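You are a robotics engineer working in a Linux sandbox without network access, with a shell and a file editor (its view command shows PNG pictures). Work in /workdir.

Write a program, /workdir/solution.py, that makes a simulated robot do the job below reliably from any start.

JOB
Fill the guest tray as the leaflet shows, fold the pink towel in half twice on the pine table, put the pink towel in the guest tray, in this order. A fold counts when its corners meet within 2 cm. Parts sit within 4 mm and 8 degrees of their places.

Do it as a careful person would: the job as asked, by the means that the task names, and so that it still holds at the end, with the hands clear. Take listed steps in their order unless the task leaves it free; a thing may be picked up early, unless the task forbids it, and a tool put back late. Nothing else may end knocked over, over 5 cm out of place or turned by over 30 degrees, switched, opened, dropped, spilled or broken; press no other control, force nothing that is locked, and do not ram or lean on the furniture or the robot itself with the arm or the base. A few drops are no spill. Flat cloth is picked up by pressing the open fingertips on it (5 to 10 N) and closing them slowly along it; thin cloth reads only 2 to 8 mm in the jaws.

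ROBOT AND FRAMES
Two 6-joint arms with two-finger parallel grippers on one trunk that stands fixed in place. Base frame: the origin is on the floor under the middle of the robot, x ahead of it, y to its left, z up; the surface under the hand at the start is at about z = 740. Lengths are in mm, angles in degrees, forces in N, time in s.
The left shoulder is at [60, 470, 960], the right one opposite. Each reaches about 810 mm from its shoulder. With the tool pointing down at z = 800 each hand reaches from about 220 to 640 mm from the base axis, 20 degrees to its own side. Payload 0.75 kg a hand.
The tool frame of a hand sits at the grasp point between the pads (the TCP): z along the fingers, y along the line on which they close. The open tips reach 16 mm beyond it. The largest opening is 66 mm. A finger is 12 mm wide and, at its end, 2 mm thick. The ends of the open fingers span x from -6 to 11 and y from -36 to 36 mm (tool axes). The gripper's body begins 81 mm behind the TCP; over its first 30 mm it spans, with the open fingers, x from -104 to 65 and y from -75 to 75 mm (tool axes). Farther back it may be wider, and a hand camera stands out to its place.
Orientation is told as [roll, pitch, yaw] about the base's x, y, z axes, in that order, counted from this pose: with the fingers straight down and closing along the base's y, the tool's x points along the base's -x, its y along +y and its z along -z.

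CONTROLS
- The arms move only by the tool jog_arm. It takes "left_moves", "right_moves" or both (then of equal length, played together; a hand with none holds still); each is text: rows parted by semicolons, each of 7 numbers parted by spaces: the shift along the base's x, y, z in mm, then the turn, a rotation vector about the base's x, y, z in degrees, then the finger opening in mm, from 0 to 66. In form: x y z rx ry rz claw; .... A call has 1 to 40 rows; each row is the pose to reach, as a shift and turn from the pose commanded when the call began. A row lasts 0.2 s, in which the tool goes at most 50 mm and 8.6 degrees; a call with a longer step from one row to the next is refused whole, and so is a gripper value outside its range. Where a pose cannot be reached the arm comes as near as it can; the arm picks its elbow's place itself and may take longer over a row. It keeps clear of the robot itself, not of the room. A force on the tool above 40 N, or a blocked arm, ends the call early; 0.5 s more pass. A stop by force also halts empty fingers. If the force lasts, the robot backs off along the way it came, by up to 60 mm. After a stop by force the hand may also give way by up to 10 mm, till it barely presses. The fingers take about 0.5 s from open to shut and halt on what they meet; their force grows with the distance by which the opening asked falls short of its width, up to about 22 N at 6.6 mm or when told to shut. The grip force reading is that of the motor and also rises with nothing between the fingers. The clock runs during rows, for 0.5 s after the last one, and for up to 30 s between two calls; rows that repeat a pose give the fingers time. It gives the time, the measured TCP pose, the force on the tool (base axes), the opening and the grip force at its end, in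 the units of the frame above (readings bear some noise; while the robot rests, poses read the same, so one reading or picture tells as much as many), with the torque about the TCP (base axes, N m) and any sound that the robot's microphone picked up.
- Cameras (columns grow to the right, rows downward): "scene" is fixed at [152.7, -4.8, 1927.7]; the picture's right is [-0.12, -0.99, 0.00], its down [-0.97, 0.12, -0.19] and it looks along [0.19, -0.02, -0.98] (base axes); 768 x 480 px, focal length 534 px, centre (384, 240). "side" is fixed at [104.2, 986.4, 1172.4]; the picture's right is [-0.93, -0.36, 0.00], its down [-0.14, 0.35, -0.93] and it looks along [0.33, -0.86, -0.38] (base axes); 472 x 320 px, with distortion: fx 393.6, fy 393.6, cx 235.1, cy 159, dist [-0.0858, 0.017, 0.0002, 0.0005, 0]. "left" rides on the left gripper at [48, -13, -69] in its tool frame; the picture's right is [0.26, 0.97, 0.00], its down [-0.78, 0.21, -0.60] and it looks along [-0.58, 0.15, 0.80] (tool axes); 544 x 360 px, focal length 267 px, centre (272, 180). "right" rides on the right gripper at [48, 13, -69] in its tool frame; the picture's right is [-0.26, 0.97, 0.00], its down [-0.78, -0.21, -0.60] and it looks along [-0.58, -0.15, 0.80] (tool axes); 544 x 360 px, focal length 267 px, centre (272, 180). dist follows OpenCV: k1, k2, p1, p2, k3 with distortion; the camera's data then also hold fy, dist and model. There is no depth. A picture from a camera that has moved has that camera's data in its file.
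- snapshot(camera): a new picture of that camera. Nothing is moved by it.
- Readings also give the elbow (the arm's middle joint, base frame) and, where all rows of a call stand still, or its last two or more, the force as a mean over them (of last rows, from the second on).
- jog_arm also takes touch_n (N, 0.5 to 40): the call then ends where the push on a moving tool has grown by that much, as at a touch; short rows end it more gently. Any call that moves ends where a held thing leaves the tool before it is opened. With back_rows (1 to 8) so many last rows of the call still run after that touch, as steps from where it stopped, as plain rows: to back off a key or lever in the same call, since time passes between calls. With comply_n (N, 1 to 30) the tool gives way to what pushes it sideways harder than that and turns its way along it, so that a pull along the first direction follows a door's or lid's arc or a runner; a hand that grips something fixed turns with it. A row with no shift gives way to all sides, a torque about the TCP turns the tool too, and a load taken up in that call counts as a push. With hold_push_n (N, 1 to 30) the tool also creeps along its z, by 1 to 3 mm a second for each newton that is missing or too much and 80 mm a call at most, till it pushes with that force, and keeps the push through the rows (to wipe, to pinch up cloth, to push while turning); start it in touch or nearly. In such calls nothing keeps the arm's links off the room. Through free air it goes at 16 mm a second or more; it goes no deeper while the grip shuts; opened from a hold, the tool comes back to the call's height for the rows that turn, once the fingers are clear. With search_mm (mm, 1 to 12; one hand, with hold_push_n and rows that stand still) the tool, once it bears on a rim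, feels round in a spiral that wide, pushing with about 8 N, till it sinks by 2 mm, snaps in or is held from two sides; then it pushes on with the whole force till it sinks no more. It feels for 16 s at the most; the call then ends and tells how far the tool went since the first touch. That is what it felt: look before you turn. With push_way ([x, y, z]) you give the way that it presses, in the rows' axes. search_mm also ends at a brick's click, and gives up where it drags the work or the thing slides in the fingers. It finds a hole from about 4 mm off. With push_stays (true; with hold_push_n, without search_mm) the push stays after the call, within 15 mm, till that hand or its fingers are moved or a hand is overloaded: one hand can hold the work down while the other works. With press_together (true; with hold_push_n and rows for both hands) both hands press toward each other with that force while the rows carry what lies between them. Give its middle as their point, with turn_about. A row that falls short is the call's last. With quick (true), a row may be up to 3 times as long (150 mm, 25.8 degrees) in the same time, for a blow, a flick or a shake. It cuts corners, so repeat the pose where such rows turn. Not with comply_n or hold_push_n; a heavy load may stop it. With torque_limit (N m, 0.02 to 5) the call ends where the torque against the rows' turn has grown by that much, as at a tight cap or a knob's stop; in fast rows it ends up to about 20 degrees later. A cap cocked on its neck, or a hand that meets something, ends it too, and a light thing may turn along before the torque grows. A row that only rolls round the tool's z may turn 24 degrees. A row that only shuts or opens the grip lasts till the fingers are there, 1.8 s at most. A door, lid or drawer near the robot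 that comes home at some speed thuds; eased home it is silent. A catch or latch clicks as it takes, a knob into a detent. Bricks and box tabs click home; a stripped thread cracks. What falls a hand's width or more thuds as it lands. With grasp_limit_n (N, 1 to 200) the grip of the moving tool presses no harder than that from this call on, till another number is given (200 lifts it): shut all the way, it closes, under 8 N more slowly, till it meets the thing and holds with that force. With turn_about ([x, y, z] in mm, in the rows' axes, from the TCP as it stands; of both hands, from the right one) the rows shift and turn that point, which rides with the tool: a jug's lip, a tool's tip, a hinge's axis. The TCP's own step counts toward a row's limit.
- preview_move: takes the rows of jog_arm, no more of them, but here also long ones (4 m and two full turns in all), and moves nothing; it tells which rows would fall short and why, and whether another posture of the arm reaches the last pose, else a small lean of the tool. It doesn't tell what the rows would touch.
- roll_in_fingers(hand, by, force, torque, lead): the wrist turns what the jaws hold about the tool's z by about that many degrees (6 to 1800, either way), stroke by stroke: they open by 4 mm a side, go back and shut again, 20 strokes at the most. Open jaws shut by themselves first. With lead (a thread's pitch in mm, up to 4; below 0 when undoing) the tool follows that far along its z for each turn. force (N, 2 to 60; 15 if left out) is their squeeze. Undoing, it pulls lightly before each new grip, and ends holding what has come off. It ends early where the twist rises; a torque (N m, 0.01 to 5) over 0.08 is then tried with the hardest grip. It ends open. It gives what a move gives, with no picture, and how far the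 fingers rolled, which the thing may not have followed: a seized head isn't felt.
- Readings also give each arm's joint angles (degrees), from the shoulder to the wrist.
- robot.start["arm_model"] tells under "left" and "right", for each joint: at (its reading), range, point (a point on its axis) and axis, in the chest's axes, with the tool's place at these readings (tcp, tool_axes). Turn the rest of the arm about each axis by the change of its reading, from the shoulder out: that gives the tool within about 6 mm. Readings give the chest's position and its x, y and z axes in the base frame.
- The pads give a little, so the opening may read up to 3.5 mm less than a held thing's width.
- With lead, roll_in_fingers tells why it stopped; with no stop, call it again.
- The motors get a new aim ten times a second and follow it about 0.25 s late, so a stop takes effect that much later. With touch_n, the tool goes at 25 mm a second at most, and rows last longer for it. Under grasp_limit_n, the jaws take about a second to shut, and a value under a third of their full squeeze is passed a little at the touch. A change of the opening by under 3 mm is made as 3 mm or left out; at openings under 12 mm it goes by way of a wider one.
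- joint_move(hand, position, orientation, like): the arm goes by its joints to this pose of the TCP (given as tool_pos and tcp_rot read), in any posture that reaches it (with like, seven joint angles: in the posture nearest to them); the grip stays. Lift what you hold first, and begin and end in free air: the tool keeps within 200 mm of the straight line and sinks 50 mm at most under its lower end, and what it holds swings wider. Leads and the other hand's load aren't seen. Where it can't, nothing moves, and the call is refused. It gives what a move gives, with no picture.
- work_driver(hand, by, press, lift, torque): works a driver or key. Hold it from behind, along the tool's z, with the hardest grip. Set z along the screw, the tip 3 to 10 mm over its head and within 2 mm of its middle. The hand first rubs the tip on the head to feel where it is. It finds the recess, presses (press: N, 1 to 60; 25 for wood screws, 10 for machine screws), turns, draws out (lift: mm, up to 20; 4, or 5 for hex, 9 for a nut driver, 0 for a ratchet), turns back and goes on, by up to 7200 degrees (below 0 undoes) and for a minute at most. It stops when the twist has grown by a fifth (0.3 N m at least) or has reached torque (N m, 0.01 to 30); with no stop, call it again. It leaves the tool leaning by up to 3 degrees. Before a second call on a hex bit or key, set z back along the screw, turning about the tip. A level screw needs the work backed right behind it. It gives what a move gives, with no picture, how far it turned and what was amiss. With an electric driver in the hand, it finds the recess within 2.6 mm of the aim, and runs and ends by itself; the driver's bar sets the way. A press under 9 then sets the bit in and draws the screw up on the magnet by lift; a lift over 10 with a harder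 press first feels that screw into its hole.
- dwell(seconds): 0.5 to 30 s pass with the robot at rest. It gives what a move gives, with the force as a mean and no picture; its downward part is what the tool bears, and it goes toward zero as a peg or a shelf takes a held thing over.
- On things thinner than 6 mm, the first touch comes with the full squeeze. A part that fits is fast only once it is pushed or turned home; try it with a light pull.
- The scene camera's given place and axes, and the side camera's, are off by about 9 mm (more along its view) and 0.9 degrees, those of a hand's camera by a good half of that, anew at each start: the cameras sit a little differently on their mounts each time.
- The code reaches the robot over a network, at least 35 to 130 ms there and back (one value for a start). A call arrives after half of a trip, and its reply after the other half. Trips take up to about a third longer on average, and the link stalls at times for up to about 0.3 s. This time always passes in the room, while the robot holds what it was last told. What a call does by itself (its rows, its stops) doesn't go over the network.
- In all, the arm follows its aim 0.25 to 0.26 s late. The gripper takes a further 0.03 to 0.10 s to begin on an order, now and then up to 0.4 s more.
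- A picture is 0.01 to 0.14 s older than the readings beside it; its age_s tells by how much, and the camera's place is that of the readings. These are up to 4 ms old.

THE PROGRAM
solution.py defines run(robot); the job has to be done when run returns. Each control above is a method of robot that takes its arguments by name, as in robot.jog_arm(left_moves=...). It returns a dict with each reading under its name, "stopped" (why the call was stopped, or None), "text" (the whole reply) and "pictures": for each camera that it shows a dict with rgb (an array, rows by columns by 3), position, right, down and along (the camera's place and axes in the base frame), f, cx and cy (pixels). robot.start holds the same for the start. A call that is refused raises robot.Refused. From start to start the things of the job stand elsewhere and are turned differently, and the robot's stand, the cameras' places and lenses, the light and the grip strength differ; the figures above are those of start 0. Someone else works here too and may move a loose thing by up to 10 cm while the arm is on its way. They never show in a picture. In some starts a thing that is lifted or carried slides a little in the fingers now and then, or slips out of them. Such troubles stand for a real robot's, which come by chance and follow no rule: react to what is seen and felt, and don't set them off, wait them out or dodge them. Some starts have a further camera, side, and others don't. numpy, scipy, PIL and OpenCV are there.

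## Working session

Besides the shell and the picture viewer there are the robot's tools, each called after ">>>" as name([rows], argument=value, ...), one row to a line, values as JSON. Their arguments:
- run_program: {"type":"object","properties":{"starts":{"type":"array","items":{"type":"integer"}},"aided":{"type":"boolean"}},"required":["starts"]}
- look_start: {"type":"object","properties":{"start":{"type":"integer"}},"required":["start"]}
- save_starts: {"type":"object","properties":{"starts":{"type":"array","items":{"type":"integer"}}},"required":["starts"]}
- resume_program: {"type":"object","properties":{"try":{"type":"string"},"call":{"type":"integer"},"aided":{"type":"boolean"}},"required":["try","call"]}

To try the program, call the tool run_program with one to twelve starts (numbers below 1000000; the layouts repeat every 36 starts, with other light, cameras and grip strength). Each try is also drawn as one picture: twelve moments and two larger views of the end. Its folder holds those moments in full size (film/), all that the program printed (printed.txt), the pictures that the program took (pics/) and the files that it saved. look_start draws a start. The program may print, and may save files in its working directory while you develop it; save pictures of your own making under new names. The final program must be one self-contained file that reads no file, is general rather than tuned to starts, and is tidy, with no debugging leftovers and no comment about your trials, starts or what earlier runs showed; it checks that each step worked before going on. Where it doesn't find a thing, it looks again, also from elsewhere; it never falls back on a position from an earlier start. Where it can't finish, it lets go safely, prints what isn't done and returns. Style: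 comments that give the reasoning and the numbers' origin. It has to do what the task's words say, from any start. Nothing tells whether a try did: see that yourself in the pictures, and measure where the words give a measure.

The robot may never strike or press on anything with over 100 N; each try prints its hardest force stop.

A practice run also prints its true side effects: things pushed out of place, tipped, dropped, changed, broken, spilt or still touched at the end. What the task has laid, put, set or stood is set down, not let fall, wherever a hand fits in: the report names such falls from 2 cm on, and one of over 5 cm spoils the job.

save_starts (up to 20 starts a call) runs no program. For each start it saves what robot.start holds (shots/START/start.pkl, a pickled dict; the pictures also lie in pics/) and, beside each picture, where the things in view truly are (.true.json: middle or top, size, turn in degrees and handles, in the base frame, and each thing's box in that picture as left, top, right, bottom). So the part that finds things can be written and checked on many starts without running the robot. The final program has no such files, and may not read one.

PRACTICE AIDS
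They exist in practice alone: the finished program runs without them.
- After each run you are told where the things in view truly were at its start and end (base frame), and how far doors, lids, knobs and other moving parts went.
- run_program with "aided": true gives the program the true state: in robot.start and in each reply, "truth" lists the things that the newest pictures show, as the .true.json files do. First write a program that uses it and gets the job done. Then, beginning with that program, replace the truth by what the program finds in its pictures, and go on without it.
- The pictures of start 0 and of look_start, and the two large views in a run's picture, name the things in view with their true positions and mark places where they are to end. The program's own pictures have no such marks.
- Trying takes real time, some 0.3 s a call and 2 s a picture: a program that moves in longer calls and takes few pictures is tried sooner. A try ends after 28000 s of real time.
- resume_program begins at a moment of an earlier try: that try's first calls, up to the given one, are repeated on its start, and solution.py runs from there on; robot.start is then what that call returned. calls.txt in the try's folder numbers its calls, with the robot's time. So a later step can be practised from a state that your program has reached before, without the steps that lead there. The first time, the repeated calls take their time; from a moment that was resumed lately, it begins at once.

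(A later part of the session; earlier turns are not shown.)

View /workdir/view/a.png

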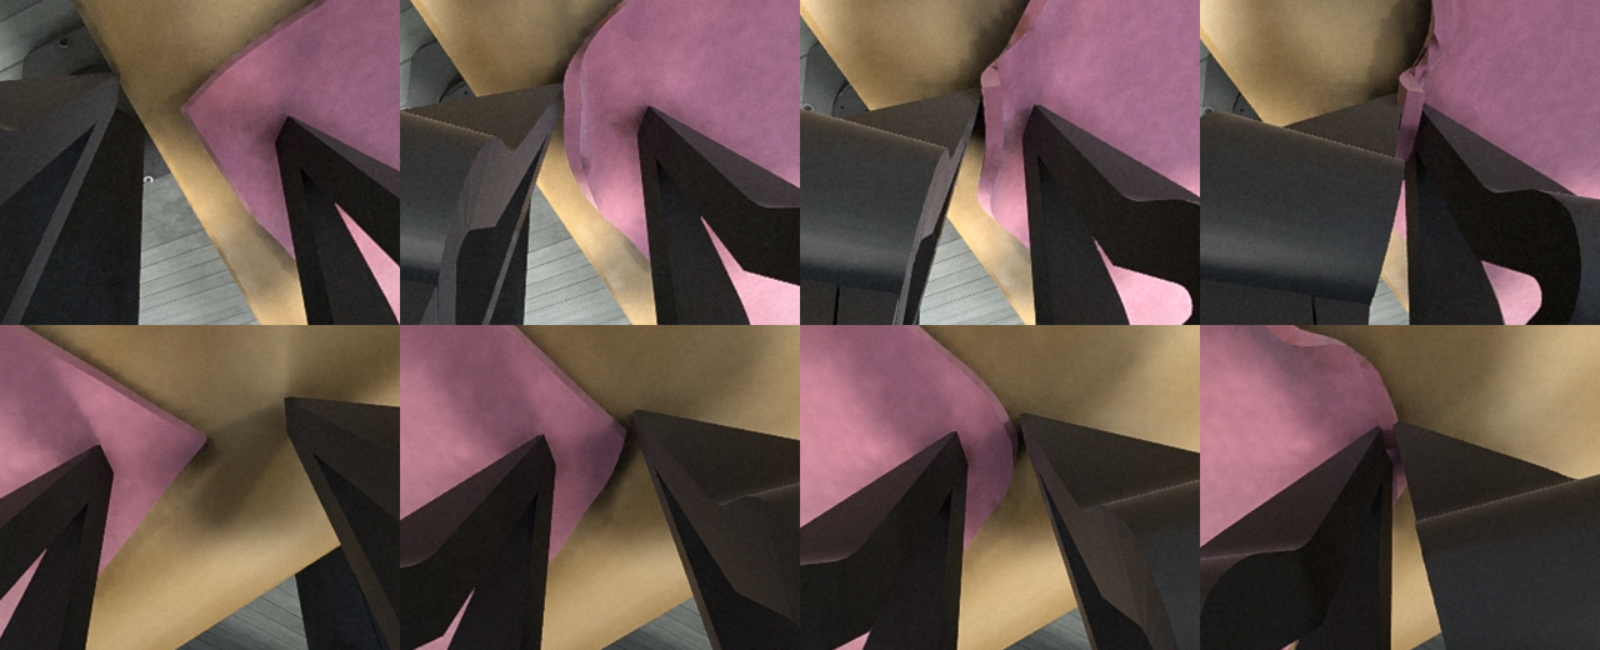

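```bash
cd /workdir; ls; wc -l src/*.py dev/*.py
```

```text
__pycache__
dev
pics
runs
shots
solution.py
src
start0
view
   351 src/10_motion.py
    74 src/20_shapes.py
   487 src/30_vision.py
   151 src/40_table.py
   396 src/50_parts.py
   103 src/60_cloth.py
   460 src/70_towel.py
    58 dev/base.py
    16 dev/cal_dish.py
    16 dev/cal_dish2.py
    20 dev/cal_tray.py
    22 dev/cal_tray2.py
    22 dev/col.py
    19 dev/col2.py
     4 dev/ed.py
    15 dev/endcheck.py
    36 dev/exp1.py
    37 dev/exp10.py
    25 dev/exp11.py
    32 dev/exp12.py
    22 dev/exp13.py
    45 dev/exp14.py
    26 dev/exp15.py
    22 dev/exp2.py
     8 dev/exp3.py
     6 dev/exp4.py
    22 dev/exp5.py
    69 dev/exp6.py
    25 dev/exp7.py
    21 dev/exp8.py
    36 dev/exp9.py
    11 dev/fits.py
    76 dev/hooks.py
    18 dev/jt.py
    28 dev/jt2.py
     9 dev/jt3.py
    18 dev/leaf.py
     5 dev/main.py
     9 dev/mont.py
     9 dev/mv.py
    19 dev/off.py
    21 dev/offt.py
    21 dev/pics.py
    36 dev/replay.py
    13 dev/rp.py
    16 dev/show.py
     8 dev/sl.py
     8 dev/stops.py
    23 dev/t1.py
    24 dev/t10.py
    10 dev/t11.py
    19 dev/t12.py
    15 dev/t13.py
    16 dev/t14.py
    11 dev/t15.py
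    20 dev/t16.py
     9 dev/t17.py
     8 dev/t18.py
    23 dev/t19.py
    34 dev/t2.py
    14 dev/t20.py
    20 dev/t21.py
    10 dev/t22.py
     7 dev/t23.py
     7 dev/t24.py
    14 dev/t25.py
    17 dev/t26.py
    13 dev/t27.py
    12 dev/t3.py
     8 dev/t4.py
    11 dev/t5.py
    11 dev/t6.py
    31 dev/t7.py
    10 dev/t8.py
    12 dev/t9.py
    11 dev/tile.py
    22 dev/top.py
     8 dev/tr.py
    70 dev/tw.py
    68 dev/tw2.py
    76 dev/vis.py
  3635 total
```

```bash
cd /workdir; cat src/70_towel.py
```

```text
# --------------------------------------------------------------------------
# Spreading, folding and stowing the towel
# --------------------------------------------------------------------------

TIPS = np.array([2.5, 0.0, TIP])         # the middle between the fingertips, in tool axes
# The towel is strung out along this x, from where it hangs to where the left hand ends.
STRING_X, HANG_Y, STRING_END = 390.0, -10.0, 480.0
# How far from a corner's tip, or from an edge, the inner finger pins the cloth. Less slips out.
CORNER_DEPTH, TIP_DEPTH, STRIP_DEPTH, PACKET_DEPTH = 34.0, 38.0, 30.0, 48.0
# The strip and the packet are held this far along their end from the corners:
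# near enough to steer them, and near enough to the middle to hang straight.
ASIDE = 55.0


def tips(hand):
    return hand.place + hand.axes @ TIPS


def over(spot, axes, height, opening=0.0):
    """The pose with the fingertips round a spot, the lower one so high over the table."""
    lowest = (np.vstack([finger_section(side, opening, 0) for side in (-1, 1)]) @ axes[2]).min()
    return at_height(spot - axes @ TIPS, TABLE_Z + height - lowest), axes


class Stance:
    """Where a hand holds cloth, with the jaws closing along `inward`. The fingers
    point that way by one of the `leans`, the first if possible. With flip = -1
    the cloth has been turned over, so that the fingers have changed sides."""

    def __init__(self, spot, inward, leans, flip=1, opening=0.0, height=0.0):
        self.spot, self.inward, self.leans, self.flip = spot, inward, leans, flip
        self.opening, self.height = opening, height

    def axes(self, way, tilt, lean):
        return rot_vec(lean * np.cross(self.inward, UP)) @ tool_axes(heading(self.inward) + 90 * way * self.flip, tilt)


class Folder:
    """The towel begins as a heap, in which no corner can be told. But the lowest
    point of a hanging cloth is a corner, and the lowest point when it hangs by
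    a corner is the opposite one. From those two it is spread, then folded."""

    def __init__(self, table):
        self.table, self.rig, self.world = table, table.rig, table.world
        self.folds = 0                       # 3 once it has been laid in the tray
        self.rounds = 0

    @property
    def home(self):
        """Where the near right corner is to lie: within both hands' reach, and clear of the tray."""
        return np.array([308.0, max(-8, self.table.tray.corners()[:, 1].max() + 80), TABLE_Z])

    # ---- holding cloth

    def strain(self, hand, stance, axes, heights):
        pose = over(stance.spot, axes, stance.height, stance.opening)
        # The robot keeps its hands off its own platform, which ends at x = 250.
        if not (hand.can_reach(*pose) and hand.can_reach(*raised(pose, 40))) or (pose[0] - 60 * axes[:, 2])[0] < 256:
            return np.inf
        if self.table.clearance(gripper_points(hand, stance.opening), raised(pose, 1), heights) < 0:
            return np.inf
        q = hand.joints(*pose) - hand.zero
        return 0.03 * abs(q[5]) + 0.5 * np.maximum([abs(q[5]) - 145, 50 - q[2], 25 - q[4]], 0).sum()

    def choose(self, hand, *stances):
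        """The cheapest tool axes for one hold through these stances, and their cost. A tilt
        about the closing line gains reach; it is the same in all, or the cloth would be wrung."""
        heights, best = self.table.heights(heap=0), (np.inf, None)
        for tilt, way in sorted(itertools.product(range(-44, 45, 4), (1, -1)), key=lambda pair: abs(pair[0])):
            cost, chosen = abs(tilt), []
            for stance in stances:
                if cost < best[0]:
                    options = [(abs(lean - stance.leans[0]), stance.axes(way, tilt, lean)) for lean in stance.leans]
                    more, axes = min(((more + self.strain(hand, stance, axes, heights), axes) for more, axes in options),
                                     key=lambda pair: pair[0])
                    cost, chosen = cost + more, chosen + [axes]
            if cost < best[0]:
                best = (cost, chosen)
        return best

    def plan(self, hand, *stances):
        cost, chosen = self.choose(hand, *stances)
        if cost == np.inf:
            raise Failed("the towel lies out of the %s hand's reach" % hand.name)
        log('  plan',hand.name,'cost %.0f'%cost,[(round(np.degrees(np.arcsin(a[:,2]@s.inward))),np.int32(hand.joints(*over(s.spot,a,0))).tolist()) for a,s in zip(chosen,stances)])
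        return chosen

    def pinch(self, strokes, depth, force=6.0):
        """The inner finger pins the cloth so deep inside an edge, while the outer one
        sweeps over the table and lifts the edge against it. Each hand's stroke is
        the edge, the way inward, and the (axes, opening) of each row."""
        rig = self.rig
        rows = {hand: [(*over(edge + inward * (depth - abs(axes[:, 1] @ inward) * opening / 2), axes, 1, opening), opening)
                       for axes, opening in steps] for hand, (edge, inward, steps) in strokes.items()}
        self.table.travel({hand: (*raised(poses[0], 45), poses[0][2]) for hand, poses in rows.items()}, 20)
        for hand, poses in rows.items():
            rig.approach(hand, raised(poses[0], 3))
        # Five rows give the push time to find the table, whose height is known to 3 mm.
        rig.play({hand: poses[:1] * 4 + poses + poses[-1:] for hand, poses in rows.items()}, False,
                 hold_push_n=force, push_way=[0, 0, -1])
        rig.expect({})
        if any(hand.opening for hand in rows):
            rig.grip({hand: 0 for hand in rows}, 3)
        log('  closed',[(h.width,round((tips(h)-e)@u),round(tips(h)[2]-740)) for h,(e,u,s) in strokes.items()])
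        for hand in rows:
            rig.jump(hand, *raised(hand.pose(), 30))
        self.check(*rows)

    @staticmethod
    def closing(axes, opening):
        return [(axes, width) for width in np.linspace(opening, 0, 7)]

    def check(self, *hands):
        """One layer reads 2.2 mm or more in the jaws."""
        if self.rig.stopped:
            raise Failed(self.rig.stopped)
        for hand in hands:
            if hand.width < 1.0:
                raise Failed("the %s hand has lost the towel" % hand.name)

    def haul(self, paths, step=28.0):
        self.rig.move(paths, step, free=False)
        self.check(*paths)

    def release(self, outward):
        """The outer finger makes way, and the inner one follows to stroke the held flap flat."""
        self.rig.play({hand: [(at_height(hand.place + way * opening / 2, hand.place[2] + abs(hand.axes[2, 1]) * opening / 2),
                               hand.axes, opening) for opening in (9, 18, 27)] for hand, way in outward.items()}, False)
        self.rig.move({hand: [(hand.place + 20 * way + 5 * UP, hand.axes), (hand.place + 22 * way + 60 * UP, hand.axes)]
                       for hand, way in outward.items()}, 15)

    def inspect(self, goals):
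        """Measure each hand's corner from close by, with the wrist as it will be at work."""
        self.table.travel({hand: (*self.table.look_pose(hand, corner.place + 30 * corner.inward, axes, 190), OPEN)
                           for hand, (corner, axes) in goals.items()}, 20)
        for hand, (corner, _) in goals.items():
            view = self.world.look(hand.name)
            was=corner.place
            corner.fit(view, 20)
            n=corner.fit(view, 8)
            log('  inspect',hand.name,n,corner.place-was,cerr(corner))
            if n < 2:
                raise Failed("a corner of the towel is not where it was")

    # ---- spreading

    def take_tip(self, hand, shape, ways):
        """Pinch the outline's farthest point in the first of these ways that the hand
        can reach. Returns whether there was one."""
        for way in ways:
            tip, inward = shape.tip(toward(way))
            if self.take(hand, tip, inward):
                return True
        return False

    def take(self, hand, edge, inward, height=0.0):
        cost, chosen = self.choose(hand, Stance(edge + 10 * inward, inward, (8, 14, 20, 3), opening=56, height=height))
        if cost < np.inf:
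            log('  take',hand.name,edge,heading(inward),'cost %.0f'%cost)
            self.pinch({hand: (edge, inward, self.closing(chosen[0], 56))}, TIP_DEPTH)
        return cost < np.inf

    def fetch(self, shape):
        """What only the right hand can reach, it brings to the middle of the table."""
        right, middle = self.rig.right, shape.outline.mean(0)
        if not (self.take_tip(right, shape, range(90, 450, 45))
                or any(self.take(right, middle - 10 * toward(way), toward(way), BOARD_Z) for way in (90, 45, 135, 0))):
            raise Failed("the towel lies out of reach")
        self.haul({right: [raised(right.pose(), 200), over(right.place, tool_axes(right.bearing(right.place), 25), 420)]})
        self.put_down(right, np.array([STRING_X, 90, TABLE_Z]))

    def put_down(self, hand, spot):
        axes = tool_axes(hand.bearing(spot), 30)
        self.rig.move({hand: [over(spot, axes, height) for height in (max(tips(hand)[2] - TABLE_Z, 50), 50)]}, 28, free=False)
        self.rig.grip({hand: 40}, 2)
        self.rig.move({hand: [raised(hand.pose(), 70)]}, 20)

    def string_out(self):
        """Let the towel hang from the left hand, and lay it down as a rope along y."""
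        left = self.rig.left
        top, end = np.array([STRING_X, HANG_Y, TABLE_Z + DIAGONAL + 35]), np.array([STRING_X, STRING_END, TABLE_Z + 25])
        hanging, upright = tool_axes(left.bearing(top), 20), tool_axes(0)
        self.haul({left: [raised(left.pose(), 150), (top, hanging)]}, 35)
        self.rig.robot.dwell(seconds=1)
        self.haul({left: [(top - 25 * UP, hanging), (top + 330 * LEFT - 400 * UP, upright), (end, upright)]})

    def take_diagonal(self, shape):
        """Get two opposite corners into the hands. Returns how much cloth is between them."""
        left, right = self.rig.hands
        # Each round begins elsewhere on the outline, so that a tangle is not met the same way twice.
        if not self.take_tip(left, shape, 125 + 105 * self.rounds + np.arange(0, 360, 30)):
            self.fetch(shape)
            raise Failed("the towel had to be fetched")
        for _ in range(4):
            self.string_out()
            shape = Shape(self.world.look("scene"))
            length = norm((shape.tip(-LEFT)[0] - tips(left))[:2])
            show(self.table,'strung %.0f'%length)
            if length > DIAGONAL - TIP_DEPTH - 25:
                if not self.take_tip(right, shape, [-90]):
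                    break
                return length - TIP_DEPTH
            self.release({left: LEFT})
            if not self.take_tip(left, shape, [-90]):
                break
        raise Failed("no two opposite corners of the towel were found")

    def pair(self, axes, x, height, span):
        """A pose for each hand, so far apart along y, over the towel's place."""
        middle = self.home[1] + LENGTH / 2
        return {hand: over(np.array([x, middle + hand.side * span / 2, 0]), axes[hand], height) for hand in self.rig.hands}

    def haul_pair(self, axes, *legs):
        poses = [self.pair(axes, *leg) for leg in legs]
        self.haul({hand: [pose[hand] for pose in poses] for hand in self.rig.hands})

    def lay_out(self, axes, *legs):
        """Let the towel hang by a long edge, stand its lower edge down at home, and
        draw it out away from the robot through these (distance, height)."""
        x, span = self.home[0], LENGTH - 42
        if tips(self.rig.left)[2] < TABLE_Z + 200:
            self.haul_pair(axes, (x + 90, 200, span - 25))
        self.haul_pair(axes, (x + 60, 320, span - 20))
        film(self.table,'side')
        self.haul_pair(axes, (x + 10, 305, span), (x, 285, span), (x + 10, 240, span),
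                       *((x + distance, height, span) for distance, height in legs))

    def spread(self, shape):
        """Laid down by its diagonal, the towel is two triangles whose apexes lie free.
        The apex nearer to the left hand shares a long edge with the right hand's corner."""
        rig, (left, right) = self.rig, self.rig.hands
        span = self.take_diagonal(shape)
        axes = {left: tool_axes(-40, 10), right: tool_axes(50, 20)}
        # Slack and a shake let both triangles drop; taut, they would stay rolled up.
        self.haul_pair(axes, (400, 250, span - 110), (430, 400, span - 60))
        shakes = [self.pair(axes, 430 + x, 400 + z, span - 80) for x, z in ([(60, -40)] * 2 + [(-50, 30)] * 2) * 2 + [(0, 0)]]
        rig.play({hand: [poses[hand] for poses in shakes] for hand in rig.hands}, False, quick=True)
        film(self.table,'side')
        self.haul_pair(axes, (550, 330, span - 15), (550, 250, span - 10), (360, 60, span - 10), (295, 12, span - 10))
        self.release({left: LEFT})
        self.table.park(left)
        apex, inward = Shape(self.world.look("scene")).tip(toward(30))
        show(self.table,'triangle %.0f'%norm((apex - tips(right))[:2]))
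        if abs(norm((apex - tips(right))[:2]) - (LENGTH - 30)) > 55:
            raise Failed("the towel has not opened")
        ends = {hand: Stance(self.home + [215, LENGTH / 2 + hand.side * (LENGTH / 2 - 21), 0], level([-1, -hand.side, 0]),
                             (6, 12, 0), height=25) for hand in rig.hands}
        taking, laying = self.plan(left, Stance(apex + 10 * inward, inward, (8, 14, 3), opening=56), ends[left])
        self.pinch({left: (apex, inward, self.closing(taking, 56))}, TIP_DEPTH)
        axes = {left: laying, right: self.plan(right, ends[right])[0]}
        self.shed(axes)
        self.lay_out(axes, (190, 50), (215, 25))
        self.release({hand: -end.inward for hand, end in ends.items()})

    def shed(self, axes):
        """The other triangle may lie over the edge between the hands. It slides off when that edge hangs steeply."""
        left, right = self.rig.hands
        y = self.home[1] + 20
        self.haul({left: [over([420, y + 240, 0], axes[left], 270), over([400, y + 130, 0], axes[left], 510)],
                   right: [over([340, y, 0], axes[right], 50), over([380, y, 0], axes[right], 150)]})
        film(self.table,'side')

    # ---- folding

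    def home_corners(self):
        """The two near corners as they are meant to lie."""
        return {self.rig.right: Corner(self.home, [LEFT, AHEAD], LAYER),
                self.rig.left: Corner(self.home + LENGTH * LEFT, [AHEAD, -LEFT], LAYER)}

    @staticmethod
    def landing(hand, corner):
        """Where a hand lets go of a corner, so that it falls on this one. The held flap falls
        28 mm outward. In the second fold this layer is the inner one and gains 19 mm
        on the other, so it is laid a little short at both ends."""
        spot = corner.place + 28 * corner.inward - (8 if hand.side > 0 else -3) * LEFT
        return Stance(spot, corner.inward, (20, 15, 10, 5), height=12)

    def first_stances(self, hand, corner):
        return (Stance(corner.place + 20 * corner.inward, corner.inward, (6, 10, 14), opening=50),
                self.landing(hand, self.home_corners()[hand]))

    def first_fold(self, held):
        """Pick the towel up by the corners of a long edge, lay half of it down, and bring
        those corners back onto the other two. That makes a strip along y."""
        rig = self.rig
        plans = {hand: self.plan(hand, *self.first_stances(hand, corner)) for hand, corner in held.items()}
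        seen = {hand: corner.place for hand, corner in held.items()}
        self.inspect({hand: (corner, plans[hand][0]) for hand, corner in held.items()})
        self.pinch({hand: (corner.place, corner.inward, self.closing(plans[hand][0], 50)) for hand, corner in held.items()},
                   CORNER_DEPTH)
        axes = {hand: plans[hand][1] for hand in rig.hands}
        for _ in range(3):
            self.lay_out(axes, (150, 110))
            shape, lower = Shape(self.world.look("scene")), self.home_corners()
            ok=[shape.has(corner, 45) for corner in lower.values()]
            show(self.table,'half %s %s'%(ok,[(c.place,round(c.gap),cerr(c)) for c in lower.values()]))
            if all(ok) and self.long_edge(lower):
                break
        else:
            raise Failed("the towel does not hang flat")
        for hand in rig.hands:    # the scene camera errs here as it did at the corners now held
            lower[hand].place = lower[hand].place + held[hand].place - seen[hand]
        # The hands stop short, where the lower corners still show, since those may have been dragged.
        self.haul({hand: [over(self.landing(hand, corner).spot + short * AHEAD, axes[hand], height)
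                          for short, height in ((100, 98), (68, 70), (45, 35))] for hand, corner in lower.items()}, 20)
        for hand, corner in lower.items():
            was=corner.place
            n=corner.fit(self.world.look(hand.name), 16, (44, 80) if hand is rig.left else (80, 44))
            log('  hover',hand.name,n,corner.place-was,cerr(corner))
        self.haul({hand: [over(self.landing(hand, corner).spot, axes[hand], height) for height in (22, 12)]
                   for hand, corner in lower.items()}, 12)
        log('  landed',[h.place-over(self.landing(h,c).spot,axes[h],12)[0] for h,c in lower.items()])
        self.release({hand: -corner.inward for hand, corner in lower.items()})

    def turn_over(self, hand, goal):
        """Swing the held end of the strip through an arch, a little lower than half the strip is long."""
        start, path = tips(hand), []
        for t in np.linspace(0, 1, 15)[1:]:
            done = (1 - np.cos(np.pi * t)) / 4 + t / 2
            path.append(over(start + done * (goal[0] + goal[1] @ TIPS - start), hand.between(hand.pose(), goal, done)[1],
                             150 * np.sin(np.pi * t) + 20 + 16 * t))
        self.rig.play({hand: path}, False)
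        self.check(hand)

    @staticmethod
    def end_of(corner, edge):
        """Where the end beside a corner is held, and the way into the cloth there."""
        along, other = corner.edges[edge], corner.edges[1 - edge]
        return corner.place + ASIDE * along, unit(other - along * (along @ other))

    def second_fold(self, corners):
        """The left end goes onto the right one. Only the left hand reaches both."""
        left = self.rig.left

        def stances():
            (edge, inward), (target, back) = self.end_of(corners[3], 0), self.end_of(corners[0], 1)
            # Carrying shifts the upper layers outward by about 10 mm, so they are laid 5 mm short.
            return (Stance(edge + 10 * inward, inward, (14,), opening=44),
                    Stance(target + (STRIP_DEPTH - 3) * back, back, (15, 10, 5, 0, -5, -10), -1, height=18))

        taking, laying = self.plan(left, *stances())
        self.inspect({left: (corners[0], laying)})
        self.inspect({left: (corners[3], taking)})
        source, target = stances()
        taking, laying = self.plan(left, source, target)
        self.pinch({left: (*self.end_of(corners[3], 0), self.closing(taking, 44))}, STRIP_DEPTH, 5)
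        show(self.table,'pinched')
        self.turn_over(left, over(target.spot, laying, 0))
        self.haul({left: [over(target.spot, laying, 18)]}, 8)
        log('  landed',left.place-over(target.spot,laying,18)[0],left.width)
        self.release({left: -target.inward})

    def stow(self, corner):
        """Take the packet by its open end, which locks the corners together, and lay it along the bay."""
        right, tray = self.rig.right, self.table.tray
        ahead = level(tray.pose()[1][:, 0])
        # The grip is 35 mm inside the packet's end and 15 mm beside its middle.
        spot = tray.place + tray.pose()[1] @ (TOWEL_BAY[0] + [35 - LENGTH / 4, WIDTH / 4 + 2 - ASIDE, 0])

        def plan():
            edge, inward = self.end_of(corner, 1)
            return self.plan(right, Stance(edge + 20 * inward, inward, (20,), opening=60),
                             Stance(edge + 38 * inward, inward, (45, 41, 37), opening=30),
                             Stance(spot, ahead, (25, 20, 15, 10), height=17))

        self.inspect({right: (corner, plan()[0])})
        first, last, laying = plan()
        edge, inward = self.end_of(corner, 1)
        # The hand leans over as it closes, so that one tip stays on the table and the other on the 20 mm stack.
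        stroke = [blend((edge, first), (edge, last), t)[1] for t in np.linspace(0, 1, 7) ** 1.5]
        self.pinch({right: (edge, inward, [(axes, 20 / abs(axes[2, 1])) for axes in stroke])}, PACKET_DEPTH, 5)
        show(self.table,'scooped')
        start, upright = tips(right), rot_z(heading(inward) - heading(ahead)) @ laying
        self.haul({right: [over(start + 30 * inward, upright, 120), over(start + 110 * inward, upright, 250)]}, 20)
        self.haul({right: [over(spot + 175 * ahead, laying, 255)]}, 22)
        show(self.table,'hanging'); film(self.table,'side')
        self.haul({right: [over(spot + along * ahead, laying, height) for along, height in ((172, 205), (50, 75), (0, 35), (0, 17))]}, 20)
        show(self.table,'laid')
        self.rig.grip({right: right.width + 18}, 2)
        self.rig.move({right: [(right.place - 25 * ahead + 22 * UP, right.axes), (right.place - 30 * ahead + 80 * UP, right.axes)]}, 10)

    # ---- judging, and the next step

    @staticmethod
    def long_edge(corners):
        one, other = corners.values()
        return bool(one and other) and abs(norm(one.place - other.place) - LENGTH) < 28

    @staticmethod
    def measures(shape, corners, length, width):
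        """Whether the towel lies as a rectangle of this size along y and x, with all four corners."""
        if None in corners:
            return False
        sides = [norm(corners[k].place - corners[k - 1].place) for k in range(4)]
        log('  sides',np.int32(sides),'area %.2f'%(shape.area/length/width))
        return (max(abs(sides[0] - length), abs(sides[2] - length) - 15, abs(sides[1] - width), abs(sides[3] - width)) < 22
                and 0.93 < shape.area / (length * width) < 1.2)

    def is_stowed(self, shape):
        inside = (shape.outline - self.table.tray.place) @ self.table.tray.pose()[1] - TOWEL_BAY[0]
        return (np.abs(inside[:, :2]) < TOWEL_BAY[1] + 12).all() and 0.9 < shape.area / (LENGTH * WIDTH / 4) < 1.4

    def step(self, shape):
        """Do what comes next for the towel as it lies."""
        left, right = self.rig.hands
        corners = shape.corners(LAYER * 2 ** min(self.folds, 2))
        show(self.table,'STEP folds %d area %.2f %s'%(self.folds,shape.area/LENGTH/WIDTH,[c and round(c.gap) for c in corners]))
        if self.folds == 2 and self.measures(shape, corners, LENGTH / 2 + 8, WIDTH / 2 + 8):
            checkpoint('fold2_%d'%self.rounds,self)
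            self.stow(corners[0])
            self.folds = 3
            return
        if self.folds == 1 and self.measures(shape, corners, LENGTH, WIDTH / 2 + 4):
            checkpoint('fold1_%d'%self.rounds,self)
            self.second_fold(corners)
            self.folds = 2
            return
        self.folds = 0
        near = {right: corners[0], left: corners[3]}
        if (shape.area > 0.7 * LENGTH * WIDTH and self.long_edge(near)
                and all(self.choose(hand, *self.first_stances(hand, corner))[0] < np.inf for hand, corner in near.items())):
            checkpoint('flat_%d'%self.rounds,self)
            self.first_fold(near)
            self.folds = 1
            return
        self.spread(shape)

    def recover(self):
        """After a mishap: lay down what is still held."""
        for hand in self.rig.hands:
            if hand.opening == 0 and hand.width < 1.0:
                self.rig.grip({hand: 40})
                self.rig.move({hand: [raised(hand.pose(), 50)]}, 20)
        holding = [hand for hand in self.rig.hands if hand.opening == 0]
        for hand in holding:
            high = tips(hand)[2] > TABLE_Z + 70
            if high:
                self.put_down(hand, np.array([STRING_X + 30, 150 + 130 * hand.side, TABLE_Z]))
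            else:
                self.rig.move({hand: [over(tips(hand), hand.axes, 8)]}, 10, free=False)
                self.release({hand: level(self.centre - tips(hand)) * -1})

    def work(self):
        trouble = "it does not come to lie as it should"
        for self.rounds in range(24):
            view = self.table.overview()
            self.table.follow(view, self.table.tray)
            shape = Shape(view)
            self.centre = shape.outline.mean(0)
            if self.folds == 3 and self.is_stowed(shape):
                return
            try:
                self.step(shape)
            except Failed as failure:
                trouble = str(failure)
                log('FAILED',trouble)
                self.recover()
        raise Failed("the towel is not %s: %s" % ("folded" if self.folds < 2 else "in the tray", trouble))
```

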